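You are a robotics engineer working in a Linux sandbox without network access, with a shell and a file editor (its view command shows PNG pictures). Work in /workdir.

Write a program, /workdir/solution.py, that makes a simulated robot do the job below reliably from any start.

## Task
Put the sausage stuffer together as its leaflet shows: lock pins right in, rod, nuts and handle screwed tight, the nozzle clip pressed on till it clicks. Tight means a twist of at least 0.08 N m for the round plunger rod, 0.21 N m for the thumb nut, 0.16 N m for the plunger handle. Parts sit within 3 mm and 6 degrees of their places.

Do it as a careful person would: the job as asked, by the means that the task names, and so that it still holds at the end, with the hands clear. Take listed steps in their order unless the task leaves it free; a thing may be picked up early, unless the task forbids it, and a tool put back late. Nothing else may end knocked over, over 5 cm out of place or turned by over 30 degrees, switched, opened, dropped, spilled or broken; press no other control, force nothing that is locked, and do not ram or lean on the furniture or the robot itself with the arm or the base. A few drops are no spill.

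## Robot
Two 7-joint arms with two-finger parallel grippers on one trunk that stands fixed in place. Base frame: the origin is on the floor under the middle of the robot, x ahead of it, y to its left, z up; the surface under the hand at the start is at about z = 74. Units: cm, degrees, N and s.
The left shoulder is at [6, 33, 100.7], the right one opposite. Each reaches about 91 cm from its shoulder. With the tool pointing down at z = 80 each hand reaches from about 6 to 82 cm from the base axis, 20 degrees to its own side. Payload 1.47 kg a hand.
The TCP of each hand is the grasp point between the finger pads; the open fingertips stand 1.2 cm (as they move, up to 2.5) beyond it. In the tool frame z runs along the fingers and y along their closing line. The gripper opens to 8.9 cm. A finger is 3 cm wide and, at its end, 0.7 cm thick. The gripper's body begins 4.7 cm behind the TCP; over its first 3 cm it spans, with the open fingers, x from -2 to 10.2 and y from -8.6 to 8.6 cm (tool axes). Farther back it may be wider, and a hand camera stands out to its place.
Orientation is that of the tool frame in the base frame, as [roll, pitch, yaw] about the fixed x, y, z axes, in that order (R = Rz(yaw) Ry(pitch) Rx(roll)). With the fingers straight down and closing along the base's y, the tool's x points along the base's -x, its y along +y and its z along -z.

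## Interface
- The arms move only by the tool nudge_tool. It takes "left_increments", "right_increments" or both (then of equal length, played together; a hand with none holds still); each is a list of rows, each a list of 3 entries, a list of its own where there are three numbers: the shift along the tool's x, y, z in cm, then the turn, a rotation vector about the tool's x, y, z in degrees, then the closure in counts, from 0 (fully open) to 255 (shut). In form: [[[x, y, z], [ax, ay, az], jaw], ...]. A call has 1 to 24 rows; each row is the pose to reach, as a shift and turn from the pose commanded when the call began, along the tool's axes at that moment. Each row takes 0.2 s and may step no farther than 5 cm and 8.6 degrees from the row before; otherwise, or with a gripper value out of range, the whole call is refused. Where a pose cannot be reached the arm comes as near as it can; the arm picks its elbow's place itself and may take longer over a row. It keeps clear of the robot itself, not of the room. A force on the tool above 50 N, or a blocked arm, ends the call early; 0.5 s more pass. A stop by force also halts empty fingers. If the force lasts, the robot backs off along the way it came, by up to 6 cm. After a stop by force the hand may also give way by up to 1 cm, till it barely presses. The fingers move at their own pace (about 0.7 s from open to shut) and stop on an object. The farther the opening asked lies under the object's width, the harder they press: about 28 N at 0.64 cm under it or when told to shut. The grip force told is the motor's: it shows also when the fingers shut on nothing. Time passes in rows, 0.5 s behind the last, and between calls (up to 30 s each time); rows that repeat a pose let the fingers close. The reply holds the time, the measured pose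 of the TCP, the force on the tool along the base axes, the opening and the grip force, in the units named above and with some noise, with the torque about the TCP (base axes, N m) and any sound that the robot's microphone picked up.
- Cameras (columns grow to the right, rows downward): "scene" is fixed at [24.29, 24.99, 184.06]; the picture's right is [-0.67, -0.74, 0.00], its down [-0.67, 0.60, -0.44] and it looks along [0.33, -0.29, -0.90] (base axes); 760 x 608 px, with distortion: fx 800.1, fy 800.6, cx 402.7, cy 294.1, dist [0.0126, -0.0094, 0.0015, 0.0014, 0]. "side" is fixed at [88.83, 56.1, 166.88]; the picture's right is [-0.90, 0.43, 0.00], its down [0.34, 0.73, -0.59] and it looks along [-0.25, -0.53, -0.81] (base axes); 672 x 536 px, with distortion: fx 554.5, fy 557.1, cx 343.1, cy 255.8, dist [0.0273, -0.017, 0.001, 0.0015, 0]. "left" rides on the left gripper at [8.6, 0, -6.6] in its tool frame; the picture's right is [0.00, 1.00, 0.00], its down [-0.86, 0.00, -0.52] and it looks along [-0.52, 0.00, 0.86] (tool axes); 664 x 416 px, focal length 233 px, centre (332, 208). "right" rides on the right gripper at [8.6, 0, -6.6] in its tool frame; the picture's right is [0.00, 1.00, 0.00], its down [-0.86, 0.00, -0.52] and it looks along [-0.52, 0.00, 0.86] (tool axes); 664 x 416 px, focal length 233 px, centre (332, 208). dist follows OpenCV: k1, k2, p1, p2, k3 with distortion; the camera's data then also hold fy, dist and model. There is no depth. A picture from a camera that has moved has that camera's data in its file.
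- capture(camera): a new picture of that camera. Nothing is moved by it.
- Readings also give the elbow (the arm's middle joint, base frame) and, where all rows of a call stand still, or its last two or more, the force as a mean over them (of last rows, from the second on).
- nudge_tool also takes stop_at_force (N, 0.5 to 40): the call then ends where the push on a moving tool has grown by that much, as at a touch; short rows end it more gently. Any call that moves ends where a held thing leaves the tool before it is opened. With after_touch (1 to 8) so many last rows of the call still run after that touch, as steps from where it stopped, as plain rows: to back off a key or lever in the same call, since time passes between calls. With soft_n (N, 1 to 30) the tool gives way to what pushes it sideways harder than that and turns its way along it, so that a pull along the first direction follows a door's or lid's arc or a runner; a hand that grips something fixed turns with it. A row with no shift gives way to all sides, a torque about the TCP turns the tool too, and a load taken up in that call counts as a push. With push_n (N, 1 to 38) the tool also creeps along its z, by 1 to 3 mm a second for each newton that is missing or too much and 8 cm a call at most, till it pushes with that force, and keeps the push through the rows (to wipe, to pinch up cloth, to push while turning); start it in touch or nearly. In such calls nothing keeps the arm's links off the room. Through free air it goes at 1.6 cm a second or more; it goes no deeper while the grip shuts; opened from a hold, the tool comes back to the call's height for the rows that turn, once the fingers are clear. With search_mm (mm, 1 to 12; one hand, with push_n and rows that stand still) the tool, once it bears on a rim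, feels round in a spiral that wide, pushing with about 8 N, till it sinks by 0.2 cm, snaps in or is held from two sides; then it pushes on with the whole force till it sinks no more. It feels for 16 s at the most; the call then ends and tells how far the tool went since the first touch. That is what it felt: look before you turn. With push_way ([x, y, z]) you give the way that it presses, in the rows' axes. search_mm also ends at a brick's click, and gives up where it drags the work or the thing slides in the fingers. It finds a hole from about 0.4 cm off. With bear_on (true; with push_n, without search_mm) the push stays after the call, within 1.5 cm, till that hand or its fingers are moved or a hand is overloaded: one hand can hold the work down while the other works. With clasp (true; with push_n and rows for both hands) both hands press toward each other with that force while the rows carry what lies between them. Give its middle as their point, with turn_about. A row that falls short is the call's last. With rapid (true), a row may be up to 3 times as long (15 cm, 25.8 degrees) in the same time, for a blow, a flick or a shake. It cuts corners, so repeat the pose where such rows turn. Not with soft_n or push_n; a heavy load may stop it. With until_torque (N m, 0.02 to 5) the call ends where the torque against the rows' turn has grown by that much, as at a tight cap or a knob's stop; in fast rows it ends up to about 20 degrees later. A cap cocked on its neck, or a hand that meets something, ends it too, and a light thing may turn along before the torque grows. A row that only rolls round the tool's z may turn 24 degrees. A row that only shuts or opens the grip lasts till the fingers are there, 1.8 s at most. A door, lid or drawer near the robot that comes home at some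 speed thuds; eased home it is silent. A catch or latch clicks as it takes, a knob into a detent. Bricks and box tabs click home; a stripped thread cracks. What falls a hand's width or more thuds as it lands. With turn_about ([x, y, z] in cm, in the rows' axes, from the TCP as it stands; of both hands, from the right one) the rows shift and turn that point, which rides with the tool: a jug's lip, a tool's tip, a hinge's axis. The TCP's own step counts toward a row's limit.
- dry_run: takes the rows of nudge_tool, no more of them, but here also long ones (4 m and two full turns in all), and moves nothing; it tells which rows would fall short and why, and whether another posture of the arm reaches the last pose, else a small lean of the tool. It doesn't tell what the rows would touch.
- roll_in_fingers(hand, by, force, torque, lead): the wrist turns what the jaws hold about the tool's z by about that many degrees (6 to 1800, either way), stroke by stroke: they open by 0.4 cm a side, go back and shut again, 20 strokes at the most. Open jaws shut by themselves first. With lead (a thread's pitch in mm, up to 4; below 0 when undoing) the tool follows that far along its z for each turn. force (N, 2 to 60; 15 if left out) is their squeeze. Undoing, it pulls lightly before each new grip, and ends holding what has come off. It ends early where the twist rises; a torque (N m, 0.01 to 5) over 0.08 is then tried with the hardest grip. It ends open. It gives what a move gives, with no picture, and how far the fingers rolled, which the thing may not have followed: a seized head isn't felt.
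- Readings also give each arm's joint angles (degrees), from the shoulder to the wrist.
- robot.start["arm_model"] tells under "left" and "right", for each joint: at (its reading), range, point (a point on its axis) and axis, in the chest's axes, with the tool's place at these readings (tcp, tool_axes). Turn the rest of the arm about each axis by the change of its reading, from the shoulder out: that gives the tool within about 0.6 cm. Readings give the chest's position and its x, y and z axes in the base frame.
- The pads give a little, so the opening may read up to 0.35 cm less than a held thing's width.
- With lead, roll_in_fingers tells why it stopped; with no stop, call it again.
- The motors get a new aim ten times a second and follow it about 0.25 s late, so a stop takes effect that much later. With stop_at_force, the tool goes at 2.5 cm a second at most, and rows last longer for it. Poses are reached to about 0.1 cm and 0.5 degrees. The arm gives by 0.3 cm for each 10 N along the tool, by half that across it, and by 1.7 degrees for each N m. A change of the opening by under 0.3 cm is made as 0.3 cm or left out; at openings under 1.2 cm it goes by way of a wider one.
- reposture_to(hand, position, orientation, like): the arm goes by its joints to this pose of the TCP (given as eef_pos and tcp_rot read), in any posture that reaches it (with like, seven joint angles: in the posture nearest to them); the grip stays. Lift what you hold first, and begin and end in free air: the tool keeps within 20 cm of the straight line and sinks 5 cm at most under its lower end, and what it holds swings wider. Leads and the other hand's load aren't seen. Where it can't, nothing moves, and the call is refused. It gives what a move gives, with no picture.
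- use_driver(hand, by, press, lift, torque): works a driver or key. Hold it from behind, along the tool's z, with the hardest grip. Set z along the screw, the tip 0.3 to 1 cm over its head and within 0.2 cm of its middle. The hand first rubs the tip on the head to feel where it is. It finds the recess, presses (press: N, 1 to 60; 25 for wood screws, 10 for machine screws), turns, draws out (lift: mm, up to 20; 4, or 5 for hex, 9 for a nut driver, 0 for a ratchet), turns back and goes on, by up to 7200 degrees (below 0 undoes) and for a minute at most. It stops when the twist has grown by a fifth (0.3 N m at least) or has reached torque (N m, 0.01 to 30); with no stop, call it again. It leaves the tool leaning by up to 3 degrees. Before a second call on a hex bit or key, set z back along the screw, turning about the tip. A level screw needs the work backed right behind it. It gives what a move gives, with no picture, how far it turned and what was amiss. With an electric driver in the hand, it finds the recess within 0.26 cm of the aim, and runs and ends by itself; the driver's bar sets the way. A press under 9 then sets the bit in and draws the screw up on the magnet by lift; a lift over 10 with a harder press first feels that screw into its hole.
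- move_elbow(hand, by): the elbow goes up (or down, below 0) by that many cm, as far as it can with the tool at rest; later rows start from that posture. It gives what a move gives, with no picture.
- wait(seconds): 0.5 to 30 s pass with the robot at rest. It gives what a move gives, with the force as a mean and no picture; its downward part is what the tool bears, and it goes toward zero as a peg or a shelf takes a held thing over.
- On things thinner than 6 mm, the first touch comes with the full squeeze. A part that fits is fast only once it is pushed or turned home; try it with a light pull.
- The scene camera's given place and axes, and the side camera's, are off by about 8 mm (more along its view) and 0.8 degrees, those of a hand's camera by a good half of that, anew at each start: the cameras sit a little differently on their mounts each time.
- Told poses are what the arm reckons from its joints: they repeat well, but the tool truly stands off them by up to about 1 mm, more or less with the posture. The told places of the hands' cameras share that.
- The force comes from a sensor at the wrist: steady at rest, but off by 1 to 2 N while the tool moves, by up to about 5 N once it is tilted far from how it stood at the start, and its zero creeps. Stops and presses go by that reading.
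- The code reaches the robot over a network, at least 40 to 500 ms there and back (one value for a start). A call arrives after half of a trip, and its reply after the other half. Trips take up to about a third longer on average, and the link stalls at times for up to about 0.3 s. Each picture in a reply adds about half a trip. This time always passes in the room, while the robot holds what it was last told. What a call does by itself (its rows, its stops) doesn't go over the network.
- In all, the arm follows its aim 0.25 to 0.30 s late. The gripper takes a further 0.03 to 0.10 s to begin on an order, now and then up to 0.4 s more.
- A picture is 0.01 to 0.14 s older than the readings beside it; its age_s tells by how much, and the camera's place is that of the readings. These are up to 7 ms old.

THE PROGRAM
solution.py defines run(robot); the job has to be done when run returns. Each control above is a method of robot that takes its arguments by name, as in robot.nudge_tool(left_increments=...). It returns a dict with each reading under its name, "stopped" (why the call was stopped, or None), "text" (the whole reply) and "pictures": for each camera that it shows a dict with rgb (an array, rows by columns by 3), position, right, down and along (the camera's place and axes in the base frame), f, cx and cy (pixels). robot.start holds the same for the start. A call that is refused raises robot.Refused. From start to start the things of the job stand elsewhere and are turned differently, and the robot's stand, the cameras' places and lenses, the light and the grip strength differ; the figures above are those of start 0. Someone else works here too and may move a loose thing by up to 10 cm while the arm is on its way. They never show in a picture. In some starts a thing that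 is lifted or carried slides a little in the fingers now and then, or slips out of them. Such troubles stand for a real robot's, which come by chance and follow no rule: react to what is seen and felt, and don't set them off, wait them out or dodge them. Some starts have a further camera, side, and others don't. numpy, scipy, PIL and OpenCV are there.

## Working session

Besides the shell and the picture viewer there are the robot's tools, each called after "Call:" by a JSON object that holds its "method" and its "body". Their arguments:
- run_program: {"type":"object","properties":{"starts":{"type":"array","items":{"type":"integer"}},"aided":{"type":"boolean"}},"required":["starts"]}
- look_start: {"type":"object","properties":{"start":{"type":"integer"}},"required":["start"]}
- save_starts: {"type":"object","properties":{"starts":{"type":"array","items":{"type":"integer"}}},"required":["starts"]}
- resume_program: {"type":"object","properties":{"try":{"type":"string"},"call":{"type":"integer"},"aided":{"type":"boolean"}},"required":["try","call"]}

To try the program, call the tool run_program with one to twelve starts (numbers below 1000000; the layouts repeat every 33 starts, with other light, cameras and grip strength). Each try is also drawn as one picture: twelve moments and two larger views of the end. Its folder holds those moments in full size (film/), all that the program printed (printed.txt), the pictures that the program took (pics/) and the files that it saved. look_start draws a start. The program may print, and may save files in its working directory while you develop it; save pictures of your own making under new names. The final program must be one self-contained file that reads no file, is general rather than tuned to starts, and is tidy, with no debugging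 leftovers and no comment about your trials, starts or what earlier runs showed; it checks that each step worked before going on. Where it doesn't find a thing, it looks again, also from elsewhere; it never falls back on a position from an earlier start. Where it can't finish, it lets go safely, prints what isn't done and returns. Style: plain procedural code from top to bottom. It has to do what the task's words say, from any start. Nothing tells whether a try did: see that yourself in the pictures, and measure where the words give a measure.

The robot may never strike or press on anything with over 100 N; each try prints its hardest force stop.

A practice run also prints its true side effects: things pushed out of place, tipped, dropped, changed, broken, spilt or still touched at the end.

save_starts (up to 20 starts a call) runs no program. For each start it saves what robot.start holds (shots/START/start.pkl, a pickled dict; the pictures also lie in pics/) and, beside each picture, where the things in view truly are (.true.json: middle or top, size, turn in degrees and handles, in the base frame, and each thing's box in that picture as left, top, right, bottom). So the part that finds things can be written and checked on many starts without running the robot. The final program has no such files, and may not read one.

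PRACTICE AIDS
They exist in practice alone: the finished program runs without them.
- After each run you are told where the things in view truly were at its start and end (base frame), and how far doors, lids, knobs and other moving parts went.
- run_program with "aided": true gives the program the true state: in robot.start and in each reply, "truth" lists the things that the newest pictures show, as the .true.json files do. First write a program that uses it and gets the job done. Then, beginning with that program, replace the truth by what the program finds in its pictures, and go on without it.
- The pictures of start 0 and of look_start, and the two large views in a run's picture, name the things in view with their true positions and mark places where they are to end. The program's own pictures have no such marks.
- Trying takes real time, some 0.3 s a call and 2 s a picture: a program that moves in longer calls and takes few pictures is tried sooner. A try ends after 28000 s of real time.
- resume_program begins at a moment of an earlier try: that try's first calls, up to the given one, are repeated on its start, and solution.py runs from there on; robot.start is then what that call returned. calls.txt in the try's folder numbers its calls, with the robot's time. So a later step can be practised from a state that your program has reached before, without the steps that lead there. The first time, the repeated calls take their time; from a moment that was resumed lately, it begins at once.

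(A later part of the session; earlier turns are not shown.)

```bash
cd /workdir; cat src/50_sight.py src/60_grasp.py src/65_survey.py
```

```text
# ---------------------------------------------------------------- looking

ON_BENCH = (0.5, 0.5, 0.03, 0, 0, 5)
IN_AIR = (0.25, 0.25, 0.25, 1, 1, 1)
IN_FINGERS = (0.3, 0.05, 0.15, 0.7, 3, 1.5)
SLID = (0.7, 0.02, 0.7, 0.2, 1, 0.3)
SWUNG = (0.7, 0.05, 0.7, 0.7, 18, 1.5)


def look(hand):
    picture = link["robot"].capture(camera=hand)["pictures"][hand]
    return view_from(hand, picture)


def view_from(hand, picture):
    tool = arms[hand]["pose"].copy()
    tool[:3, :3] = Rotation.from_matrix(np.c_[picture["right"], picture["down"], picture["along"]]).as_matrix() @ MOUNT[:3, :3].T
    view = make_view(hand, picture, tool, arms[hand]["width"])
    view["robot"] = np.vstack([hand_solids(hand, tool), arm_solids(OTHER[hand])])
    return view


def fit_pose(model, pose, views, others, spread, frame, tries=1, trust=1):
    """Improve a pose, the less the more it is trusted, by a step along the frame's axes. Returns it and the share of edges that it meets."""
    blinds = [np.vstack([others, view["robot"]]) for view in views]
    spread = (np.array(spread) + 1e-5) / trust

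    def changed(numbers):
        return stepped(frame, numbers) @ np.linalg.inv(frame) @ pose

    def scenes(numbers):
        return [(view, camera_of(view), model, changed(numbers), blind) for view, blind in zip(views, blinds)]

    results = [fit(scenes, spread, (5, 3, 2, 2))]
    for first in np.random.default_rng(0).normal(size=(tries - 1, 6)):
        results.append(fit(scenes, spread, (14, 10, 7, 5, 3, 2, 2), first * spread * trust * (len(results) > 1)))
    most = max(count for _, _, count in results) + 1
    scores = [share * min(1.0, 1.5 * count / most) - 0.004 * trust * np.linalg.norm(numbers / spread) for numbers, share, count in results]
    numbers, share, _ = results[np.argmax(scores)]
    return changed(numbers), share


def refit(name, views, spread=ON_BENCH, tries=6):
    """Where the pictures show a thing that is near its known place."""
    return fit_pose(shape_of(name), places[name], views, solids_of(other for other in places if other != name), spread,
                    shift(*apply(places[name], middle_of(name))), tries)


def refit_group(names, view, spread, riders=()):
    """Move a thing and those that are set into it to where the picture shows them. Returns how well it does."""
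    group = joined(*(moved(shape_of(name), places[name]) for name in names))
    level = shift(z=BENCH - places[names[0]][2, 3])
    change, share = fit_pose(group, level, [view], solids_of(name for name in places if name not in names), spread, places[names[0]], 3)
    if share > 0.4:
        places.update({name: change @ places[name] for name in {*names, *riders}})
    return share


def refit_machine(view):
    plain = [name for name in fitted if kind_of(name) in ("gasket", "barrel", "post")]
    return refit_group(["base"] + plain, view, (0.15, 0.15, 0.05, 0, 0, 0.5), fitted)


def refit_top(name, view):
    """Where the upper end of a fitted part stands; it may be loose on its seat, or lean."""
    names = [name] + ["crossbar"] * (kind_of(name) == "post" and "crossbar" in fitted)
    model = joined(*(moved(shape_of(part), seat_of(part)) for part in names))
    top = apply(seat_of(name), 2 * middle_of(name))
    model["edges"] = model["edges"][np.linalg.norm(model["edges"][:, :3] - top, axis=1) < 6.2 - 1.7 * (len(names) - 1)]
    change, share = fit_pose(model, shift(*(places[name] - seat_of(name))[:2, 3]), [view], solids_of(other for other in places if other not in names),
                             (0.2, 0.2, 0, 0, 0, 0), places["base"], 6)
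    if share > 0.45:
        places[name] = change @ seat_of(name)
    return share


def refit_held(view, spread=IN_FINGERS, tries=8, trust=3):
    """How the picture shows the part lying in the fingers."""
    hand, tool = view["hand"], view["tool"]
    name, grip = held[hand]
    fingers = moved_solids(joined(pad_shape(view["width"]), linkage_shape(view["width"]))["solids"], tool)
    pose, share = fit_pose(shape_of(name), tool @ grip, [dict(view, robot=fingers)], solids_of(places), spread,
                           tool @ shift(z=fingertip(view["width"]) - 0.8), tries, trust)
    return inverse(tool) @ pose, share


def finger_edges(width):
    """The edges of the finger pads that the hand's own camera sees."""
    y, tip = width / 2 + 0.015, fingertip(width) - 0.2
    edges = []
    for side in SIDES:
        edges += [straight_edge((-1.43, side * y, tip - 3.4), (-1.43, side * y, tip - 0.4), (0, -side, 0), (-1, 0, 0), 0, BLACK),
                  straight_edge((-1.1, side * y, tip), (1.1, side * y, tip), (0, -side, 0), (0, 0, 1), 0, BLACK),
                  straight_edge((1.47, side * (y + 0.05), tip + 0.05), (1.47, side * (y + 0.45), tip + 0.05), (1, 0, 0), (0, 0, 1), 0, BLACK)]
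    return shape(edges)


def calibrate(views):
    """Find how the cameras sit on the hands, from pictures of the base and of the fingers."""
    start, others = dict(mounts), solids_of(name for name in places if name != "base")
    pads = [finger_edges(view["width"]) for view in views]
    blinds = [np.vstack([others, view["robot"]]) for view in views]

    def scenes(numbers):
        mount = {hand: stepped(start[hand], numbers[6 * k:6 * k + 6]) for k, hand in enumerate(HANDS, 1)}
        base = stepped(places["base"], numbers[:6])
        return [scene for view, edges, blind in zip(views, pads, blinds) for camera in [view["tool"] @ mount[view["hand"]]]
                for scene in ((view, camera, SHAPES["base"], base, blind), (view, camera, edges, view["tool"], others[:0]))]

    numbers, share, _ = fit(scenes, (1, 1, 0.05, 1e-4, 1e-4, 3) + (0.3, 0.3, 0.3, 0.5, 0.5, 0.5) * 2, (12, 9, 6, 4, 3, 2, 2))
    places["base"] = stepped(places["base"], numbers[:6])
    mounts.update({hand: stepped(start[hand], numbers[6 * k:6 * k + 6]) for k, hand in enumerate(HANDS, 1)})
    return share


def viewpoint(point, distance, bearing, slant, roll=0):
    """The tool's pose from which its camera looks at a point, along a bearing and so far off the vertical."""
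    return shift(*point) @ turn(z=bearing) @ turn(y=180 - slant) @ turn(z=roll + 90) @ shift(z=-distance) @ inverse(MOUNT)


# ---------------------------------------------------------------- choosing a grip
# A hold is a point of a part, the axis along which the fingers close on it, its width there,
# the room to leave on each side, how far below the point the pads may go, and a cost.

HOLDS = {
    "base": [((0, 0, 6.8), Y, 8.0, 0.44, 0.6, 0)],
    "gasket": [((0, 4.26, 0.29), Y, 0.92, 0.7, 0.2, 0)],
    "seal": [((0, 3.49, 0.39), Y, 1.03, 0.55, 0.17, 0)],
    "piston": [((0, 0, 2.75), Y, 2.4, 1.0, 0.55, 0), ((0, 0, 0.5), Y, 7.92, 0.48, 0.5, 5)],
    "rod": [((0, 0, 10.6), Y, 1.4, 0.8, 0.9, 0), ((0, 0, 8.0), Y, 1.4, 0.8, 2, 1), ((0, 0, 5.5), Y, 1.4, 0.8, 2, 1), ((0, 0, 2.0), Y, 1.4, 0.8, 2, 2)],
    "barrel": [((0, 0, z), Y, 8.7, 0.09, 2.2, cost) for z, cost in ((7, 0), (5.5, 0.5), (8.5, 0.5))],
    "post": [((0, 0, z), axis, 1.4, 0.7, 2, cost) for z, cost in ((9, 0), (11.5, 0.5), (14, 1), (15.3, 1)) for axis in (X, Y)],
    "pin": [((0.9, 0, 0), Y, 1.85, 0.8, 0.8, 0)],
    "crossbar": [((0, y, 0.7), X, 3.2, 0.9, 0.55, abs(y) / 2) for y in (0, 3)] + [((0, 4, 0.7), Z, 1.4, 0.9, 1.4, 1)],
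    "nut": [((0, 0, 1.15), Y, 2.94, 0.9, 0.65, 0), ((0, 0, 1.7), Y, 2.94, 0.9, 0.65, 2)],
    "handle": [((0, 0, 2.1), X, 2.1, 0.9, 1.0, 0), ((0, 0, 1.57), Z, 3.14, 0.9, 0.9, 0), ((0, 3.8, 1.57), Z, 3.14, 0.9, 0.9, 0.5)],
    "nozzle": [((-3.9, 0, 0), Y, 2.15, 0.8, 0.9, 0)],
    "clip": [((0, 0, 0.3), Y, 5.9, 0.7, 0.9, 0), ((0, 0, 0.7), Z, 1.38, 0.5, 0.6, 3), ((0, 0, 0.7), X, 1.38, 0.7, 0.6, 3)],
}
# How far each part goes in, along its way, from where it can first touch.
TRAVELS = {"gasket": 1.4, "piston": 0.2, "seal": 1.0, "rod": 1.35, "barrel": 16.8, "post": 3.3, "pin": 3.0, "crossbar": 5.4,
           "nut": 1.25, "handle": 1.3, "nozzle": 3.7, "clip": 1.4}
LEADING = {"barrel": (0.0, 0, 0), "post": (0.0, 0, 0), "pin": (5.0, 0, 0), "nozzle": (0.0, 0, 0)}
SHORT = {"gasket": 1.6, "seal": 1.0, "pin": 1.4}
STANDOFF = 5.0
MEETING_PLACE = (42, 0, 98)
SCREWED = ("rod", "nut", "handle")
PASSED = ("rod", "post", "crossbar", "handle", "nozzle", "clip", "barrel", "piston")


def way_of(name):
    return X if kind_of(name) == "pin" else -Z


def grips_of(name, pose, holds=None):
    """All ways to take a part that lies so."""
    grips, seen = [], set()
    for (point, axis, width, slack, sink, cost), twin in itertools.product(holds or HOLDS[kind_of(name)], SYMMETRIES[kind_of(name)]):
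        point, axis = apply(pose @ twin, point), (pose @ twin)[:3, :3] @ axis
        if abs(axis[2]) > 0.3 or point[2] < BENCH + 0.2:
            continue
        easy_tilt, sink = 50 if sink > 0.45 else 8, min(sink, point[2] - BENCH - 0.17)
        for tilt, flip in itertools.product(range(-75, 76, 15), (0, 180)):
            sine, cosine = abs(np.sin(np.radians(tilt))), np.cos(np.radians(tilt))
            inset = min(1.5, max(sink / 2, sink - 1.3 * cosine) / max(sine, 1e-3))
            depth = min(1.5, (sink - inset * sine) / cosine)
            upright = aimed(point, axis * axis[2] - Z, np.cross(Z, axis))
            tool = upright @ turn(y=-tilt) @ shift(np.sign(tilt) * (inset - 1.5), 0, depth - fingertip(width)) @ turn(z=flip)
            key = tuple(np.round(tool[:3].ravel() + 0.013, 1))
            if key not in seen:
                seen.add(key)
                grips.append({"tool": tool, "grip": inverse(tool) @ pose, "width": width, "opening": min(width + 2 * slack, WIDEST),
                              "cost": cost + (tilt / easy_tilt) ** 2 + 0.3 * (1.5 - inset) / sink, "twin": twin})
    return grips


def grip_key(grip):
    """The same for grips that differ only by the part's symmetry."""
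    return tuple(np.round((grip["grip"] @ grip["twin"])[:3].ravel() + 0.013, 1))


def crowding(others, poses, width, in_room=True):
    """The cost of coming close to other things at these poses of the hand; infinite where it would touch."""
    fingers = housing = 4.0
    for tool in poses:
        fingers = min(fingers, gap(others, placed(finger_skin(round(width, 1)), tool)))
        housing = min(housing, housing_gap(others, tool))
        housing = min(housing, gap(ROOM["solids"], placed(linkage_skin(round(width, 1)), tool))) if in_room else housing
        if min(fingers, housing) < 0.08:
            return np.inf
    return 3 * ramp(fingers, 1.0, 0.08) ** 2 + 3 * ramp(housing, 2.0, 0.08) ** 2


def reach_cost(hand, poses):
    spare = min(spare_reach(hand, tool) for tool in poses)
    return np.inf if spare < 0.25 else 2 * ramp(spare, 3, 0.25) ** 2


def lift_of(name):
    """Far enough up to be clear of the rack or of whatever the part lies beside."""
    return 4.5 if kind_of(name) in ("post", "rod") else 2.0


def taking(hand, name, grip, without=()):
    """The cost of taking a part with this grip, and the posture for it."""
    tool = grip["tool"]
    approach = [tool @ shift(z=-back) for back in (0, 2.5, STANDOFF)]
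    lifted = shift(z=lift_of(name)) @ tool
    cost = reach_cost(hand, [tool, lifted, approach[-1]])
    others = np.vstack([solids_of(other for other in places if other not in (name, *without)), parked(OTHER[hand])])
    own = np.vstack([ROOM["solids"], solids_of([name])])
    if cost == np.inf or min(hand_gap(own, pose, grip["opening"]) for pose in approach[:2]) < 0.03:
        return np.inf, None
    cost += max(crowding(others, approach, grip["opening"]), crowding(others, [tool, lifted], grip["width"]))
    if cost == np.inf:
        return np.inf, None
    posture, awkward = best_posture(hand, tool, np.vstack([ROOM["solids"], others]), onward=(approach[-1], lifted))
    return cost + awkward, posture


def leaving(hand, name, grip, goals, back):
    """The cheapest of these goals for a part so gripped, which comes to it from the offset back: cost, goal and posture."""
    others = np.vstack([solids_of(other for other in places if other != name), parked(OTHER[hand])])
    options = []
    for goal in goals:
        tool = goal @ inverse(grip["grip"])
        cost = reach_cost(hand, [tool, shift(*back) @ tool]) if tool[2, 2] < 0.1 else np.inf
        if cost < np.inf:
            options.append((cost + strain(hand, postures_for(hand, tool)).min(initial=np.inf), cost, goal, tool))
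    best = np.inf, None, None
    for bound, cost, goal, tool in sorted(options, key=lambda option: option[0]):
        if bound >= best[0]:
            break
        if hand_gap(ROOM["solids"], shift(z=0.4) @ tool, grip["width"]) < 0.03:
            continue
        cost += crowding(others, [shift(*share * back) @ tool for share in (0, 0.3, 0.6, 1)], grip["width"]) / 2
        if cost < np.inf:
            cost += crowding(others, [tool @ shift(z=-away) for away in (0, 2.5, STANDOFF)], min(grip["width"] + 0.55, WIDEST)) / 2
        if cost < best[0]:
            onward = shift(*back) @ tool, tool @ shift(z=-3.3)
            posture, awkward = best_posture(hand, tool, np.vstack([ROOM["solids"], others]), onward=onward)
            best = min(best, (cost + awkward, goal, posture), key=lambda option: option[0])
    return best


def choose_grip(name, afterwards, hands=HANDS, without=()):
    """The best hand and grip for a part, given afterwards(hand, grip), the cost of what is to be done with it."""
    options = []
    for hand, grip in itertools.product(hands, grips_of(name, places[name])):
        again = sum((name, hand) == earlier[:2] and angle_between(grip["tool"][:3, 2] + grip["tool"][:3, 0], earlier[2]) < 20 for earlier in tried)
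        grip = dict(grip, cost=grip["cost"] + 1.2 * max(again - 1, 0))
        cost = grip["cost"] + reach_cost(hand, [grip["tool"], shift(z=lift_of(name)) @ grip["tool"]])
        if cost < np.inf:
            options.append((cost, hand, grip))
    best, later = {"total": np.inf}, {}
    for bound, hand, grip in sorted(options, key=lambda option: option[0]):
        key = hand, grip_key(grip)
        if bound + later.get(key, 0) >= best["total"]:
            continue
        cost, posture = taking(hand, name, grip, without)
        if cost + grip["cost"] < best["total"] and key not in later:
            later[key] = afterwards(hand, grip)
        if cost + grip["cost"] + later.get(key, 0) < best["total"]:
            best = dict(grip, hand=hand, posture=posture, total=cost + grip["cost"] + later[key])
    return best if best["total"] < np.inf else None


def seat_of(name):
    return places["base"] @ SEATS[name]


def blindness(name, grip, way):
    """The cost of a grip from which the camera cannot watch the part's leading end go in."""
    eye = apply(inverse(grip["grip"]), MOUNT[:3, 3])
    point = np.array(LEADING.get(kind_of(name), (0.0, 0.0, 0.0))) + (kind_of(name) == "barrel") * 4.4 * unit(eye * (1, 1, 0))
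    off_axis, off_middle = angle_between(point - eye, way), angle_between(apply(grip["grip"], point) - MOUNT[:3, 3], MOUNT[:3, 2])
    return 4 * ramp(off_axis, 22, 10) + 4 * ramp(off_axis, 55, 85) ** 2 + 6 * ramp(off_middle, 30, 42)


def on_axis(grip):
    """Whether the wrist can screw a part that is so gripped."""
    return grip["grip"][2, 2] < -0.995 and np.hypot(*grip["grip"][:2, 3]) < 0.6


def seating(hand, name, grip):
    """The best way to bring a part, so gripped, to its seat."""
    kind, seat = kind_of(name), seat_of(name)
    if (kind in SCREWED and not on_axis(grip)) or (kind == "clip" and grip["width"] < 5) or (kind == "piston" and grip["width"] > 5):
        return np.inf, None, None
    way = seat[:3, :3] @ way_of(name)
    short = SHORT.get(kind, 0)
    goals = [shift(*-short * way) @ seat @ twin for twin in SYMMETRIES[kind]]
    if kind == "rod" and arms[OTHER[hand]]["jaw"] == 255 and OTHER[hand] not in held:
        goals = [goal for goal in goals if (goal @ inverse(grip["grip"]))[:2, 0] @ arms[OTHER[hand]]["pose"][:2, 2] > 0]
    cost, goal, posture = leaving(hand, name, grip, goals, -max(TRAVELS[kind] + 2 - short, 2.5) * way)
    cost += 5 * dead_ends.count((name, hand))
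    return cost + (blindness(name, grip, way_of(name)) if kind in LEADING else 0), goal, posture


def choose_touch(tools, back, width, without, hands=HANDS):
    """The best hand and pose, of these, for a push with empty fingers that comes from the offset back."""
    others = solids_of(name for name in places if name not in without)
    best = {"total": np.inf}
    for hand, (cost, tool) in itertools.product(hands, tools):
        way = [shift(*share * back) @ tool for share in (0, 0.5, 1)]
        cost += reach_cost(hand, way)
        cost += crowding(others, way, width) if cost < best["total"] else np.inf
        if cost < best["total"]:
            posture, awkward = best_posture(hand, tool, np.vstack([ROOM["solids"], others]), onward=way[-1:])
            best = min(best, {"total": cost + awkward, "hand": hand, "tool": tool, "posture": posture}, key=lambda option: option["total"])
    if best["total"] == np.inf:
        raise Trouble(f"no hand can press on the {without[0]}")
    return best["hand"], best["tool"], best["posture"]


def seating_grips(hand, name):
    """The grips with which a hand could fit a part, the best first."""
    costs, grips = {}, []
    for grip in grips_of(name, seat_of(name)):
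        key = grip_key(grip)
        if key not in costs:
            costs[key] = grip["cost"] + seating(hand, name, grip)[0]
        if costs[key] < np.inf:
            grips.append(dict(grip, hand=hand, total=costs[key]))
    return sorted(grips, key=lambda grip: grip["total"])


def meeting(giver, given, wanted):
    """How the part, so gripped, can be passed on into one of the wanted grips: that grip with its place and postures."""
    taker, solids = OTHER[giver], obstacles()
    fingers = moved_solids(joined(pad_shape(given["opening"]), linkage_shape(given["opening"]), HOUSING, CAMERA)["solids"], inverse(given["grip"]))
    pairs = []
    for grip in wanted:
        if len(pairs) < 12 and angle_between(grip["grip"][2, :3], given["grip"][2, :3]) > 70:
            poses = [inverse(grip["grip"]) @ shift(z=-back) for back in (0, 2.5, STANDOFF)]
            pairs += [(grip["total"] + cost, grip) for cost in [crowding(fingers, poses, grip["opening"], False)] if cost < np.inf]
    best = {"total": np.inf}
    for bound, grip in sorted(pairs, key=lambda pair: pair[0])[:3]:
        grips = {giver: given["grip"], taker: grip["grip"]}
        frame = aimed(inverse(grips[taker])[:3, 3], grips["right"][2, :3] - grips["left"][2, :3], (0.6, 0.5, 0.4))
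        for spin, swing in itertools.product(range(0, 360, 30), (0, 25, -25)):
            pose = shift(*MEETING_PLACE) @ turn(x=swing - 90) @ turn(z=spin) @ inverse(frame)
            tools = {hand: pose @ inverse(grips[hand]) for hand in HANDS}
            if all(tool[2, 2] < 0.2 and hand_gap(solids, tool @ shift(z=-2), WIDEST) > 2 for tool in tools.values()):
                postures = {hand: best_posture(hand, tools[hand], solids) for hand in HANDS}
                total = bound + sum(cost for _, cost in postures.values()) / 2
                if total < best["total"]:
                    best = dict(grip, total=total, place=pose, posture=postures[taker][0], offering=postures[giver][0])
    return best


# ---------------------------------------------------------------- looking round

def look_from(hand, tools):
    """Take a picture from the first of these poses that the hand can get to. Returns a list of it, or an empty one."""
    solids = np.vstack([obstacles(), arm_solids(OTHER[hand])])
    for tool in tools:
        if spare_reach(hand, tool) > 1.5 and hand_gap(solids, tool, WIDEST) > 3 and best_posture(hand, tool, solids)[1] < 6:
            travel(hand, tool)
            return [look(hand)]
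    return []


def bench_views(hand, offset):
    """Pictures of a hand's half of the bench."""
    make_way_for(hand)
    if hand not in held:
        set_jaws(hand, WIDEST)
    views = []
    side = np.sign(SHOULDERS[hand][1])
    for x, y, tilt, yaw in ((39, 12, 0, 0), (56, 13, 15, 5), (57, 30, 15, 20), (39, 29, 0, 25)):
        views += look_from(hand, (shift(x - back + offset[0], side * (y + offset[1]), 102 + up) @ turn(z=-side * yaw) @ turn(y=-tilt) @ DOWN
                                  for back, up in ((0, 0), (0, 4), (4, 8), (10, 8))))
    return views


def close_views(hand, point):
    """Pictures of a place from several sides."""
    make_way_for(hand)
    ahead, views = heading(point - SHOULDERS[hand]), []
    for bearing, roll, slants in ((ahead, 0, range(30, 70, 5)), (ahead, 180, range(-10, 40, 5)), (ahead * 2.5, 0, range(55, 80, 5))):
        views += look_from(hand, (viewpoint(point, distance, way, slant, roll) for way in (bearing, 0) for slant in slants for distance in (21, 25)))
    return views


def on_bench(view, grid):
    """The pixels of a grid of points, and which of these the picture shows."""
    seen = apply(inverse(camera_of(view)), grid)
    pixels = pixels_of(view, seen)
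    shown = (seen[..., 2] > 1) & (pixels > 0).all(-1) & (pixels < view["shades"].shape[1::-1]).all(-1)
    shown[shown] = ~hidden(view["robot"], camera_of(view)[:3, 3], grid[shown], margin=-0.3)
    return pixels, shown


def find_wall(view):
    """The wall stands where the bench's wood ends on the right, and no nearer than the elbow is now."""
    ys = np.arange(-42, -70, -0.2)
    pixels, shown = on_bench(view, np.stack(np.meshgrid(np.arange(30, 60), ys, BENCH), axis=-1)[:, :, 0])
    shades = sample(view["shades"], pixels)
    warmth = np.ma.median(np.ma.array(shades[..., 1:].sum(2) / (shades[..., 0] + 12), mask=~shown), axis=1)
    edge = ys[3 + (warmth[:-6] - warmth[6:]).argmax()]
    set_wall(0)
    set_wall(min(edge, wall_room("right", arms["right"]["joints"])[0]))
```

```bash
cd /workdir; cat src/66_locate.py src/90_run.py
```

```text
# ---------------------------------------------------------------- finding the things

CELL = 4.0
IN_CELL = np.array([(x, y, 0) for x, y in itertools.product(np.arange(-1.75, 2, 0.5), repeat=2)])
RAISED = {"gasket": 1.2, "seal": 1.2, "nozzle": 1.0, "post": 0.8, "rod": 0.8}      # by their rails, cradle and rack
LYING, LEANING = (0.6, 0.6, 0.05, 0, 0, 6), (0.6, 0.6, 0.5, 8, 8, 6)
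WELL_SEEN = 0.55
LARGEST_FIRST = ("base", "post 1", "post 2", "rod", "barrel", "piston", "nozzle", "gasket", "seal", "crossbar", "handle", "clip",
                 "pin 1", "pin 2", "nut 1", "nut 2")


def edge_maps(view):
    """For eight outward directions and each colour, how clearly the picture shows such an edge near every other pixel."""
    if "maps" not in view:
        planes = cv2.GaussianBlur(np.dstack([view["shades"], view["colours"]]), (0, 0), 0.7)
        down, right = np.gradient(planes, axis=(0, 1))
        maps = []
        for cosine, sine in about_z(np.arange(0, 360, 45))[:, :2, 0].astype(np.float32):
            out, along = cosine * right + sine * down, cosine * down[..., :3] - sine * right[..., :3]
            clear = np.maximum(np.linalg.norm(out[..., :3], axis=2) - 0.7 * np.linalg.norm(along, axis=2), 0) / (planes[..., 0] + 12)
            tint = 0.3 + 0.9 * np.clip(-3 * out[..., 3:], -0.2, 0.8)
            tint[..., STEEL] = 0.7
            maps.append(cv2.GaussianBlur(cv2.dilate(tint * (clear / (clear + 0.04))[..., None], np.ones((3, 3))), (0, 0), 1.3)[::2, ::2])
        view["maps"] = (np.array(maps) - 0.6 * cv2.GaussianBlur(np.mean(maps, axis=0), (0, 0), 4)).astype(np.float16)
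    return view["maps"]


def map_index(view, points):
    pixels = pixels_of(view, apply(inverse(camera_of(view)), points))[..., ::-1]
    return np.moveaxis(np.clip(pixels / 2 + 0.5, 0, np.array(edge_maps(view).shape[1:3]) - 1).astype(int), -1, 0)


def views_of(point, views, others, count):
    """The nearest views that show a point."""
    showing = [view for view in views if on_bench(view, point[None])[1][0] and not hidden(others, camera_of(view)[:3, 3], point[None])[0]]
    return sorted(showing, key=lambda view: np.linalg.norm(camera_of(view)[:3, 3] - point))[:count]


def support(model, pose, views):
    """How well the pictures bear out a pose, for each small shift of it within its cell."""
    total, count = np.zeros(len(IN_CELL)), 12
    for view in views:
        edge = outline(view, model, pose, model["solids"][:0], thin=1 + len(model["edges"]) // 160)
        rows, columns = map_index(view, apply(pose, edge["points"]) + IN_CELL[:, None])
        total += edge_maps(view)[np.round(heading(edge["normals"].T) / 45).astype(int) % 8, rows, columns, edge["colour"]].sum(1, dtype=float)
        count += len(edge["points"])
    return total / count


def turned(name, rests):
    """These rests in all headings that look different."""
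    kind, poses = kind_of(name), []
    size = np.linalg.norm(part_skin(kind)[:, :3] - middle_of(name), axis=1).max()
    for rest in rests:
        twins = [rest @ twin @ inverse(rest) for twin in SYMMETRIES.get(kind, ()) if kind != "base"]
        period = min([heading(twin[:, 0]) % 360 for twin in twins[1:] if twin[2, 2] > 0.999], default=360)
        count = 1 if period < 20 else int(period * np.clip(size / 90, 1 / 22, 1 / 9)) + 1
        poses += [turn(z=period * step / count) @ rest for step in range(count)]
    return poses


def taken_up(name, pose):
    """Whether another thing is known to be where this one would lie."""
    others = solids_of(other for other in places if other != name)
    offsets = [apply(inverse(places[other]) @ pose, middle_of(name)) for other in places if kind_of(other) == "leaflet" and other != name]
    return any(x > 0 and abs(y) < 23 for x, y, _ in offsets) or np.mean(distances(others, apply(pose, part_skin(kind_of(name))[:, :3])).min(0, initial=9) < 0.15) > 0.35


def sweep(name, poses, views, xs=(24, 95), ys=(-60, 54)):
    """The likeliest places of a thing that lies in one of these poses, the best first."""
    model, others, found = shape_of(name), solids_of(other for other in places if other != name), []
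    colour = np.bincount(model["edges"][:, 13].astype(int), minlength=6).dot(np.diag((0.01, 1, 1, 1, 1, 1))).argmax()
    for x, y in itertools.product(np.arange(*xs, CELL), np.arange(max(ys[0], ROOM["wall"] + 3), ys[1], CELL)):
        point = apply(shift(x, y) @ poses[0], middle_of(name))
        near = views_of(point + Z, views, others, 3)
        if near and (len(poses) < 5 or np.mean([edge_maps(view)[(..., *map_index(view, point + 1.7 * IN_CELL), colour)].max() for view in near]) > 0.3):
            for pose in poses:
                scores = support(model, shift(x, y) @ pose, near)
                found.append((scores.max(), shift(*IN_CELL[scores.argmax()] + (x, y, 0)) @ pose))
    best = []
    for _, pose in sorted(found, key=lambda pair: -pair[0]):
        if len(best) < 8 and all(apart(other, pose) > 1.5 for other in best) and not taken_up(name, pose):
            best.append(pose)
    return best


def judged(name, pose, views, spread=LYING):
    """Fit a thing to the nearest pictures. Returns its pose and how well they show it."""
    middle, others = apply(pose, middle_of(name)), solids_of(other for other in places if other != name)
    near_seat = name in STEPS and np.linalg.norm(middle - apply(seat_of(name), middle_of(name))) < 2
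    near = views_of(middle + Z, views, others[:0] if near_seat else others, 5)
    pose, share = fit_pose(shape_of(name), pose, near, others, spread, shift(*middle), 2)
    return pose, 0.0 if taken_up(name, pose) and not (near_seat and entered(name, pose)) else share


def belief(name, pose, share):
    """A lost part is more likely near where it was than far from there."""
    return share - (0.12 * ramp(np.linalg.norm(pose[:2, 3] - lost[name][:2]), 15, 50) if share and name in lost else 0)


def best_judged(name, poses, views, spread=LYING):
    return max((judged(name, pose, views, spread) for pose in poses), key=lambda result: belief(name, *result), default=(None, 0.0))


def rolled_right(name, pose, views):
    """A post that has fallen may lie on any side, which only the holes for its pin give away."""
    top = max((pose @ turn(z=angle) for angle in range(0, 360, 90)), key=lambda side: side[2, 0])
    strip = apply(top, np.stack(np.meshgrid(0.7, np.linspace(-0.25, 0.25, 7), np.linspace(0.7, 3.5, 29)), axis=-1)[:, 0])
    near = views_of(strip[3, 14] + 0.2 * Z, views, solids_of(other for other in places if other != name), 3)
    if top[2, 0] < 0.7 or not near:
        return pose
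    shades = [sample(view["shades"], on_bench(view, strip)[0])[..., 0] for view in near]
    return top if np.median([shade[:, 10:19].min() / np.median(shade) for shade in shades]) < 0.7 else top @ turn(z=90)


def find(name, views):
    """Search for a part: lying as it does in the kit, then in any other way, then on its seat or on top of something."""
    rests, kind = rests_of(name), kind_of(name)
    usual = [shift(z=RAISED[kind]) @ resting(name, np.eye(4))] if kind in RAISED else rests[:1]
    pose, share = best_judged(name, sweep(name, turned(name, usual), views), views)
    for more, spread in ((rests[kind not in RAISED:], LYING), ([shift(z=1.4) @ rest for rest in rests], LEANING)):
        if share < 0.72 and more:
            seats = [seat_of(name) @ shift(z=up) @ turn(z=angle) for up in (0, 0.7) for angle in range(0, 180, 20 if kind == "handle" else 180)]
            poses = sweep(name, turned(name, more), views) + seats
            other, better = best_judged(name, poses, views, spread)
            if belief(name, other, better) > belief(name, pose, share) + (0.08 if spread == LEANING else 0.02):
                pose, share = other, better
    if share > WELL_SEEN:
        places[name] = rolled_right(name, pose, views) if kind == "post" else pose
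        del lost[name]
        places.update({part: seat_of(part) for part in fitted if name == "base"})


def look_again(name, view, spread=ON_BENCH):
    """Where a close picture shows a part, which may have been moved, and how well. The rack is fitted as a whole, as its parts hide each other."""
    racked = [part for part in IN_RACK if {part, "rack"} <= set(places) and distances(solids_of(["rack"]), [apply(places[part], Z)]).min() < 0]
    if name in racked and refit_group(["rack"] + racked, view, (0.3, 0.3, 0.05, 0, 0, 1.5)) > 0.45:
        return refit(name, [view], (0.08, 0.08, 0.02, 0, 0, 3))[0], 1.0
    pose, share = refit(name, [view], spread)
    if share < 0.72 and spread == ON_BENCH:
        x, y, _ = apply(places[name], middle_of(name))
        nearby = sweep(name, turned(name, [shift(-x, -y) @ places[name]]), [view], (x - 12, x + 13), (y - 12, y + 13))
        other, better = best_judged(name, [pose] + nearby, [view])
        if better > max(share + 0.15, WELL_SEEN):
            return other, better
    return pose, share


def take_stock(views):
    """Check each loose part against the pictures, and search for those that are not where they were."""
    for name in loose_parts():
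        pose, share = judged(name, places[name], views)
        if share > WELL_SEEN:
            places[name] = pose
        elif 0 < share < 0.4:
            note_lost(name, places[name])
    for name in LARGEST_FIRST:
        if name in lost:
            find(name, views)


def find_lost():
    """Look over the whole bench and then closely where a part was last, and again from elsewhere, till all are found."""
    for offset in ((0, 0), (5, -7), (-4, 7)):
        places.update({"missing " + name: shift(*point[:2], BENCH + 1.5 + 2 * middle_of(name)[2]) for name, point in lost.items()})
        views = bench_views("left", offset) + bench_views("right", offset)
        for point in lost.values() if any(offset) else ():
            views += close_views("left", np.r_[point[:2], BENCH + 2]) + close_views("right", np.r_[point[:2], BENCH + 2])
        for name in lost:
            del places["missing " + name]
        take_stock(views)
        if not lost:
            return
    raise Trouble("the " + " and the ".join(lost) + " cannot be found")


def find_base(views):
    """The base is the first thing to be found, as it tells how the cameras sit on the hands."""
    for pose in sweep("base", turned("base", rests_of("base")), views)[:3]:
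        places["base"] = pose
        mounts.update({hand: MOUNT for hand in HANDS})
        calibrate(views)
        pose, share = best_judged("base", [places["base"] @ twin for twin in TWO_WAYS], views)
        if share > WELL_SEEN:
            places["base"] = pose
            return True
    places.clear()
    return False


def find_fixtures(views):
    """The leaflets, and the rack with what stands in it."""
    for name in ("leaflet 1", "leaflet 2"):
        poses = [resting(name, turn(z=yaw)) for yaw in range(-18, 19, 3)]
        pose, share = best_judged(name, sweep(name, poses, views, (68, 98), (-40, 84)), views)
        places.update({name: pose} if share > 0.45 else {})
    pose, share = best_judged("full_rack", sweep("full_rack", turned("full_rack", rests_of("full_rack")), views), views)
    if share > 0.45:
        places.update({name: pose @ stand for name, stand in IN_RACK.items()}, rack=pose)


def survey():
    """Find everything on the bench."""
    views = []
    for offset in ((0, 0), (5, -7), (-4, 7)):
        places.clear()
        places["unknown"] = shift(z=BENCH)
        views += bench_views("left", offset) + bench_views("right", offset)
        del places["unknown"]
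        if find_base(views):
            break
    else:
        raise Trouble("the base cannot be found")
    find_fixtures(views)
    lost.update({name: np.array(MEETING_PLACE) for name in SEATS if name not in places})
    take_stock(views)
    if lost:
        find_lost()
    gasket, seal = places["gasket"][:3, 3], places["seal"][:3, 3]
    places["rails"] = shift(*(0.53 * gasket + 0.47 * seal)[:2], BENCH) @ turn(z=heading(gasket - seal) - 90)
    places["cradle"] = shift(*places["nozzle"][:2, 3], BENCH) @ turn(z=heading(places["nozzle"][:3, 0]))
    for hand in ("right", "left"):
        views += close_views(hand, apply(places["base"], (-1, 0, 4)))
    calibrate(views)
    for kind in ("post", "pin", "nut"):
        places[kind + " 2"], places[kind + " 1"] = sorted((places[kind + " 1"], places[kind + " 2"]), key=lambda pose: pose[1, 3])


# ---------------------------------------------------------------- the job

PATIENCE = 1500      # seconds after which a step that keeps going wrong is given up


def confirm(hand, name):
    """See that a part is on its seat, from more sides if the first look leaves a doubt."""
    views = [look(hand)]
    refit_machine(views[0])
    for second in (False, True):
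        views += close_views(hand, apply(places[name], middle_of(name))) if second else []
        pose, share = refit(name, views, (0.25, 0.25, 0.25, 2, 2, 4))
        offset = apply(pose, middle_of(name)) - apply(seat_of(name), middle_of(name))
        if share > 0.4 and abs(offset).max() < 0.45 and angle_between(pose[:3, 2], Z) < 6:
            return
    not_fitted(name)


def bring_to_seat(name):
    """Get a part on to its seat, and return the hand that holds it there or looks at it."""
    screwed = kind_of(name) in SCREWED and name not in fitted
    if name in places and entered(name, places[name]):
        hand = "left" if seat_of(name)[1, 3] >= 0 else "right"
        set_jaws(hand, WIDEST)
        if not screwed:
            close_views(hand, apply(places[name], middle_of(name)))
            return hand
        find_on_thread(hand, name)
        make_way_for(OTHER[hand])
        if name == "rod":
            hold_piston(OTHER[hand])
        return take_hold(name, [hand] if name == "rod" else HANDS)
    hand = fetch(name)
    if name == "rod":
        hold_piston(OTHER[hand])
    else:
        make_way_for(hand)
    sounds.clear()
    (start_thread if screwed else insert)(hand, name)
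    return hand


def fit_part(name):
    kind, hand = kind_of(name), bring_to_seat(name)
    if hand in held:
        if kind in SCREWED:
            screw_tight(hand, name)
        if kind == "rod":
            draw_back(OTHER[hand])
            make_way_for(hand)
            centre_plunger(hand)
        if kind == "clip":
            bring(hand, shift(z=-1.7) @ load_pose(hand), 0.15, stop_at_force=24)
        let_go(hand)
    note_fitted(name)
    if kind in ("gasket", "seal"):
        level_ring(hand, name)
    elif kind == "pin":
        push_pin_home(name)
    else:
        confirm(press_clip(hand) if kind == "clip" else hand, name)


def get_clear(hand):
    """Take a hand, and what it holds, back from whatever it is close to."""
    tool = arms[hand]["pose"]
    if hand in held:
        name = held[hand][0]
        if name == "base" or arms[hand]["threaded"]:
            let_go(hand)
            places[name] = levelled(places[name], BENCH + SEATS[name][2, 3])
            return
        way, offset = places["base"][:3, :3] @ way_of(name), load_pose(hand)[:3, 3] - seat_of(name)[:3, 3]
        if np.linalg.norm(np.cross(offset, way)) < 2:
            draw_out(hand, -way * max(0, TRAVELS[kind_of(name)] + 2 + offset @ way))
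        elif arm_gap(hand, arms[hand]["joints"], obstacles()) < 1.5:
            glide(hand, shift(z=2) @ tool, 0.5, stop_at_force=8)
    elif lost or hand_gap(np.vstack([obstacles(), arm_solids(OTHER[hand])]), tool, arms[hand]["width"]) < 1.5:
        if apart(tool, rest_pose(hand)) > 2:
            draw_back(hand, 1.2 * (arms[hand]["jaw"] == 255))


def recover(start_afresh):
    """Get the hands clear, and know again where each part is."""
    for hand in sorted(HANDS, key=lambda hand: hand in held):
        get_clear(hand)
    for hand in list(held) if start_afresh else ():
        set_down(hand)
    if lost or start_afresh:
        find_lost()


def keep_trying(step, *arguments):
    """Do a step; after each trouble put things in order and try it again. Returns whether it was done."""
    tried.clear()
    deadline = link["time"] + PATIENCE
    for attempt in range(8):
        try:
            if attempt and step is not survey:
                recover(attempt % 2 == 0)
            step(*arguments)
            return True
        except Exception as trouble:
            print(f"Trouble: {trouble}.")
            if "cannot be found" in str(trouble) or link["time"] > deadline:
                break
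    return False


def finish():
    """Leave nothing in the hands and take them well clear."""
    for hand in HANDS:
        with contextlib.suppress(Trouble, link["robot"].Refused):
            get_clear(hand)
    for hand in sorted(HANDS, key=lambda hand: -arms[hand]["pose"][0, 3]):
        with contextlib.suppress(Trouble, link["robot"].Refused):
            if hand in held:
                set_down(hand)
        with contextlib.suppress(Trouble, link["robot"].Refused):
            if hand in held:
                glide(hand, shift(z=BENCH - arms[hand]["pose"][2, 3]) @ arms[hand]["aim"], 0.5, stop_at_force=3)
                let_go(hand)
            travel(hand, rest_pose(hand))


def run(robot):
    link["robot"] = robot
    take_readings(robot.start)
    for hand in HANDS:
        learn_wood(hand, robot.start["pictures"][hand])
    find_wall(view_from("right", robot.start["pictures"]["right"]))
    left = list(STEPS)
    if keep_trying(survey) and keep_trying(bring_base_near):
        while left and keep_trying(fit_part, left[0]):
            left.pop(0)
    finish()
    print("Not done: " + ", ".join(left) + "." if left else "The sausage stuffer is put together.")
```

```bash
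cd /workdir; cat src/70_handling.py
```

```text
# ---------------------------------------------------------------- taking and putting

def grasp(name, grip, spread=ON_BENCH):
    """Go to a part, look at it once more, and close the fingers on it."""
    hand = grip["hand"]
    tried.append((name, hand, grip["tool"][:3, 2] + grip["tool"][:3, 0]))
    set_jaws(hand, grip["opening"])
    travel(hand, grip["tool"] @ shift(z=-STANDOFF), grip["posture"])
    pose, share = look_again(name, look(hand), spread)
    if share > 0.35:
        places[name] = pose
    elif spread != IN_AIR:
        note_lost(name, places[name])
        raise Trouble(f"the {name} is not where it was")
    tool = places[name] @ inverse(grip["grip"])
    if apart(grip["tool"], tool) > 1.5:
        raise Trouble(f"the {name} has moved")
    glide(hand, tool @ shift(z=1 - STANDOFF))
    if not glide(hand, tool, 0.5, stop_at_force=8):
        raise Trouble(f"the fingers met something on their way to the {name}")
    set_jaws(hand, 0)
    if not -0.5 < arms[hand]["width"] - grip["width"] < 0.4:
        set_jaws(hand, grip["opening"])
        raise Trouble(f"the fingers did not close on the {name} as they should")
    arms[hand].update(gripped=arms[hand]["width"], threaded=False)


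def note_grip(name, grip):
    offset = (inverse(arms[grip["hand"]]["pose"]) @ places.pop(name))[:3, 3] - grip["grip"][:3, 3]
    held[grip["hand"]] = name, shift(offset[0], 0, offset[2]) @ grip["grip"]


def take(name, grip):
    """Pick a part up and see how it lies in the fingers."""
    hand = grip["hand"]
    make_way_for(hand)
    grasp(name, grip)
    note_grip(name, grip)
    if not draw_out(hand, lift_of(name) * Z):
        raise Trouble(f"the {name} does not come away")
    check_grip(look(hand))


def draw_out(hand, offset):
    """Move the part in the hand by an offset, or leave it where it is if something holds it. Returns whether it came."""
    start = arms[hand]["aim"]
    if glide(hand, shift(*offset) @ start, 0.5, stop_at_force=12) or not arms[hand]["stopped"]:
        return True
    glide(hand, start, 0.3, stop_at_force=20)
    let_go(hand)
    return False


def check_grip(view):
    """Note how the part lies in the fingers. Returns whether it has slid in them or cannot be made out."""
    hand = view["hand"]
    name, before = held[hand]
    grip, share = refit_held(view)
    if share < 0.8:
        far, better = refit_held(view, SWUNG if share < 0.4 else SLID, 30, 1)
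        across = np.linalg.norm(np.cross((far - grip)[:3, 3], unit(MOUNT[:3, 3])))
        if better > share + (0.13 if across > 0.3 else 0.25):
            grip, share = far, better
    if share < 0.3:
        return True
    held[hand] = name, grip
    change = step_between(before, grip)
    return np.linalg.norm(change[:3]) > 0.7 or np.linalg.norm(change[3:]) > 6


def grip_of(hand):
    return {"grip": held[hand][1], "width": arms[hand]["width"], "opening": min(arms[hand]["width"] + 1.2, WIDEST)}


def draw_back(hand, opening=1.2):
    """Open the fingers by so much and draw them back."""
    set_jaws(hand, arms[hand]["width"] + opening)
    glide(hand, arms[hand]["aim"] @ shift(z=-STANDOFF), 0.8)


def let_go(hand):
    name, grip = held.pop(hand)
    places[name] = arms[hand]["pose"] @ grip
    draw_back(hand, 0.65 if kind_of(name) in ("pin", "seal", "gasket") else 1.2)


def hand_over(giver, plan):
    """Pass a part to the other hand."""
    taker, name = OTHER[giver], held[giver][0]
    make_way_for(giver)
    travel(giver, plan["place"] @ inverse(held[giver][1]), plan["offering"])
    check_grip(look(giver))
    load = held.pop(giver)
    places[name] = arms[giver]["pose"] @ load[1]
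    try:
        grasp(name, dict(plan, tool=places[name] @ inverse(plan["grip"])), IN_AIR)
    except Trouble:
        lost.pop(name, None)
        places.pop(name, None)
        held[giver] = load
        raise
    note_grip(name, plan)
    draw_back(giver)
    check_grip(look(taker))
    make_way_for(taker)


def work_room(base):
    """The room that the hands need round the base and under the nozzle."""
    return moved_solids(joined(box((-7.5, 7.5), (-12.5, 12.5), (0, 6)), box((-16, 0), (-4, 4), (0, 6)))["solids"], base)


def free_spots(name, rest, keep_free):
    """Poses on the open bench for a part that is to lie so, in several headings."""
    solids, spots = np.vstack([solids_of(other for other in places if other != name), keep_free]), []
    side = np.clip(places[name][1, 3], -20, 20) if name in places else 0
    headings = turned(name, [rest])
    for pose in headings[::1 + len(headings) // 9]:
        options, chosen = [], []
        for x, y in itertools.product(range(36, 70, 3), range(-33, 40, 3)):
            balls = placed(part_skin(kind_of(name)), shift(x, y) @ pose)
            space = gap(solids, balls) if balls[:, 0].min() > 31 and balls[:, 1].min() > ROOM["wall"] + 9 else 0
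            options += [(2 * (4 - space) + np.hypot(x - 48, y - side) / 10, x, y)] if space > 1.5 else []
        for cost, x, y in sorted(options):
            if len(chosen) < (3 if len(headings) > 1 else 8) and all(np.hypot(x - u, y - v) > 8 for _, u, v in chosen):
                chosen.append((cost, x, y))
        spots += [(cost, shift(x, y) @ pose) for cost, x, y in chosen]
    return spots


def good_spots(name, rest, base, keep_free):
    """Free spots, each with the cost of fitting the part from there when its turn has come, the best first."""
    spots, rated, now, costs = free_spots(name, rest, np.vstack([keep_free, work_room(base)])), [], dict(places), {}

    def afterwards(hand, grip):
        if (hand, grip_key(grip)) not in costs:
            costs[hand, grip_key(grip)] = seating(hand, name, grip)[0]
        return costs[hand, grip_key(grip)]

    places.update({step: base @ SEATS[step] for step in ("base",) + STEPS[:STEPS.index(name)] if step not in fitted})
    for cost, spot in spots:
        places[name] = spot
        grip = choose_grip(name, afterwards)
        rated.append((cost / 2 + (grip["total"] if grip else 20 + abs(spot[1, 3]) / 3 + 4 * abs(spot[0, 2])), spot))
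    places.clear()
    places.update(now)
    return sorted(rated, key=lambda pair: pair[0])


def spot_groups(name, rests, base, keep_free):
    """Groups of spots for a part, each with its cost; those of the handiest rest and the least cost come first."""
    for rest in rests:
        rated = good_spots(name, rest, base, keep_free)
        for start, end in ((0, 2), (2, 6), (6, 40)):
            if rated[start:end]:
                yield rated[start][0], [spot for _, spot in rated[start:end]]


def laying(hand, name, grip, spots):
    """The best of these spots for a part so gripped, with the fingers closing level: cost, pose and posture."""
    goals = [spot @ twin for spot in spots for twin in SYMMETRIES[kind_of(name)] if abs((spot @ twin @ inverse(grip["grip"]))[2, 1]) < 0.3]
    return leaving(hand, name, grip, goals[::1 + len(goals) // 25 * 2], 2.5 * Z)


def put_down(hand, spots):
    """Lay the part in the hand on the best of these spots."""
    name = held[hand][0]
    make_way_for(hand)
    for _ in range(3):
        _, spot, posture = laying(hand, name, grip_of(hand), spots)
        if spot is None:
            raise Trouble(f"there is nowhere to put the {name} down")
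        travel(hand, shift(z=2.5) @ spot @ inverse(held[hand][1]), posture)
        if not check_grip(look(hand)):
            break
    glide(hand, shift(z=0.6) @ spot @ inverse(held[hand][1]), 0.8, stop_at_force=5)
    glide(hand, shift(z=-0.3) @ spot @ inverse(held[hand][1]), 0.2, stop_at_force=3)
    let_go(hand)
    places[name] = spot
    places[name], share = look_again(name, look(hand))
    if share < 0.4:
        note_lost(name, spot)
        raise Trouble(f"the {name} did not stay where it was put")


def move_part(name, rests, base, keep_free, limit=np.inf):
    """Move a loose part to a free spot that costs less than the limit. Returns whether there was a way."""
    for cost, spots in spot_groups(name, rests, base, keep_free):
        grip = choose_grip(name, lambda hand, grip: laying(hand, name, grip, spots)[0]) if cost < limit else None
        if grip and grip["total"] < 9:
            take(name, grip)
            put_down(grip["hand"], spots)
            return True
    return False


def put_aside(name, base, keep_free):
    if not move_part(name, [resting(name, places[name])], base, keep_free):
        raise Trouble(f"the {name} cannot be moved out of the way")


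def set_down(hand):
    """Lay down the part in the hand."""
    name = held[hand][0]
    groups = spot_groups(name, rests_of(name) + [resting(name, load_pose(hand))], places["base"], solids_of([]))
    put_down(hand, next((spots for _, spots in groups if laying(hand, name, grip_of(hand), spots)[0] < 9), []))


def loose_parts():
    return [name for name in places if name in SEATS and name not in ["base"] + fitted]


def plan_pickup(name, without=()):
    """The best grip for a part: to fit it at once, else to pass it to the other hand."""
    grip = choose_grip(name, lambda hand, grip: seating(hand, name, grip)[0], without=without)
    if grip is None and kind_of(name) in PASSED:
        wanted = {hand: seating_grips(OTHER[hand], name) for hand in HANDS}
        grip = choose_grip(name, lambda hand, grip: meeting(hand, grip, wanted[hand])["total"], without=without)
    return grip


def pick_up(name):
    """Take a part, or its twin if that is easier to get at; or else clear the way to it, or lay it down better."""
    for twin in [other for other in loose_parts() if kind_of(other) == kind_of(name) and other != name] + [name]:
        grip = plan_pickup(name)
        if grip:
            break
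        places[name], places[twin] = places[twin], places[name]
    if grip:
        if grip["total"] < 7.5 or kind_of(name) in PASSED[:2] or not move_part(name, rests_of(name)[:1], places["base"], solids_of([]), grip["total"] - 2):
            take(name, grip)
        return
    movable = [other for other in loose_parts() if other != name and kind_of(other) not in ("post", "rod")]
    movable.sort(key=lambda other: gap(solids_of([other]), np.r_[places[name][:3, 3] - (6, 0, 0), 20][None]))
    if move_part(name, rests_of(name), places["base"], solids_of([]), 20):
        return
    for without in [[other] for other in movable[:3]] + [movable]:
        grip = plan_pickup(name, without) or choose_grip(name, lambda hand, grip: 0, without=without)
        if grip:
            hand = joined(pad_shape(grip["opening"]), linkage_shape(grip["opening"]), HOUSING, CAMERA, tube(6, -40, -15))
            needed = np.vstack([moved_solids(hand["solids"], grip["tool"] @ shift(z=-back)) for back in (0, STANDOFF)])
            spaces = {other: gap(needed, placed(part_skin(kind_of(other)), places[other])) for other in without}
            if spaces and min(spaces.values()) < 1:
                return put_aside(min(spaces, key=spaces.get), places["base"], needed)
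    if not move_part(name, rests_of(name), places["base"], solids_of([])):
        raise Trouble(f"no hand can get at the {name}")


def fetch(name):
    """Get a part into a hand so that it can be fitted, and return that hand."""
    for _ in range(7):
        hand, part = next(((hand, held[hand][0]) for hand in held), (None, None))
        if hand is None:
            pick_up(name)
        elif part == name and seating(hand, name, grip_of(hand))[0] < np.inf:
            return hand
        else:
            plan = meeting(hand, grip_of(hand), seating_grips(OTHER[hand], name) if part == name and kind_of(name) in PASSED else [])
            if plan["total"] < np.inf:
                hand_over(hand, plan)
            else:
                set_down(hand)
    raise Trouble(f"no hand gets a good grip on the {name}")


def swept_by_base(goal):
    step = step_between(places["base"], goal)
    plate = box((-6.6, 6.6), (-10.8, 10.8), (0, 6))["solids"]
    return np.vstack([moved_solids(plate, stepped(places["base"], step * share)) for share in np.linspace(0, 1, 5)])


def in_the_way(solids, space):
    return [name for name in places if name != "base" and gap(solids, placed(part_skin(kind_of(name)), places[name])) < space]


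def base_goal():
    """Where both hands reach down on to the finished stuffer, with the least clearing up to get it there."""
    best = np.inf, None
    for x, y in itertools.product(range(56, 67), range(-8, 11)):
        goal = shift(x, y, places["base"][2, 3])
        cost = np.linalg.norm(goal[:2, 3] - places["base"][:2, 3]) / 10
        spare = np.array([spare_reach(hand, goal @ shift(z=29.3) @ DOWN) for hand in HANDS])
        cost += np.sum(3.5 * ramp(spare, 3.8, 0.3) ** 2 + 20 * (spare < 0.4))
        if cost < best[0]:
            swept = swept_by_base(goal)
            cost += sum(1 if name in SEATS else 0.5 for name in in_the_way(swept, 2.2)) + 99 * any(name not in SEATS for name in in_the_way(swept, 0.8))
            best = min(best, (cost, goal), key=lambda pair: pair[0])
    return best[1]


def bring_base_near():
    """The base is too heavy to lift, so it is slid along the bench."""
    for hand in list(held):
        set_down(hand)
    goal = base_goal()
    if apart(places["base"], goal) < 1.5:
        return
    swept = swept_by_base(goal)
    for name in loose_parts():
        if name in in_the_way(np.vstack([swept, work_room(goal)]) if name == "clip" else swept, 2.2):
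            put_aside(name, goal, swept)
    way = [stepped(places["base"], step_between(places["base"], goal) * share) for share in (0.25, 0.5, 0.75, 1)]
    grip = choose_grip("base", lambda hand, grip: sum(leaving(hand, "base", grip, [pose], 0 * Z)[0] for pose in way) / 4)
    if grip is None:
        raise Trouble("no hand can slide the base nearer")
    hand = grip["hand"]
    make_way_for(hand)
    grasp("base", grip)
    held[hand] = "base", inverse(arms[hand]["pose"]) @ places.pop("base")
    glide(hand, goal @ inverse(held[hand][1]), 0.6)
    let_go(hand)
    places["base"] = levelled(places["base"], goal[2, 3])
    places["base"], share = look_again("base", look(hand))
    if share < 0.5:
        note_lost("base", places["base"])
        raise Trouble("the base is not where it was slid to")
```

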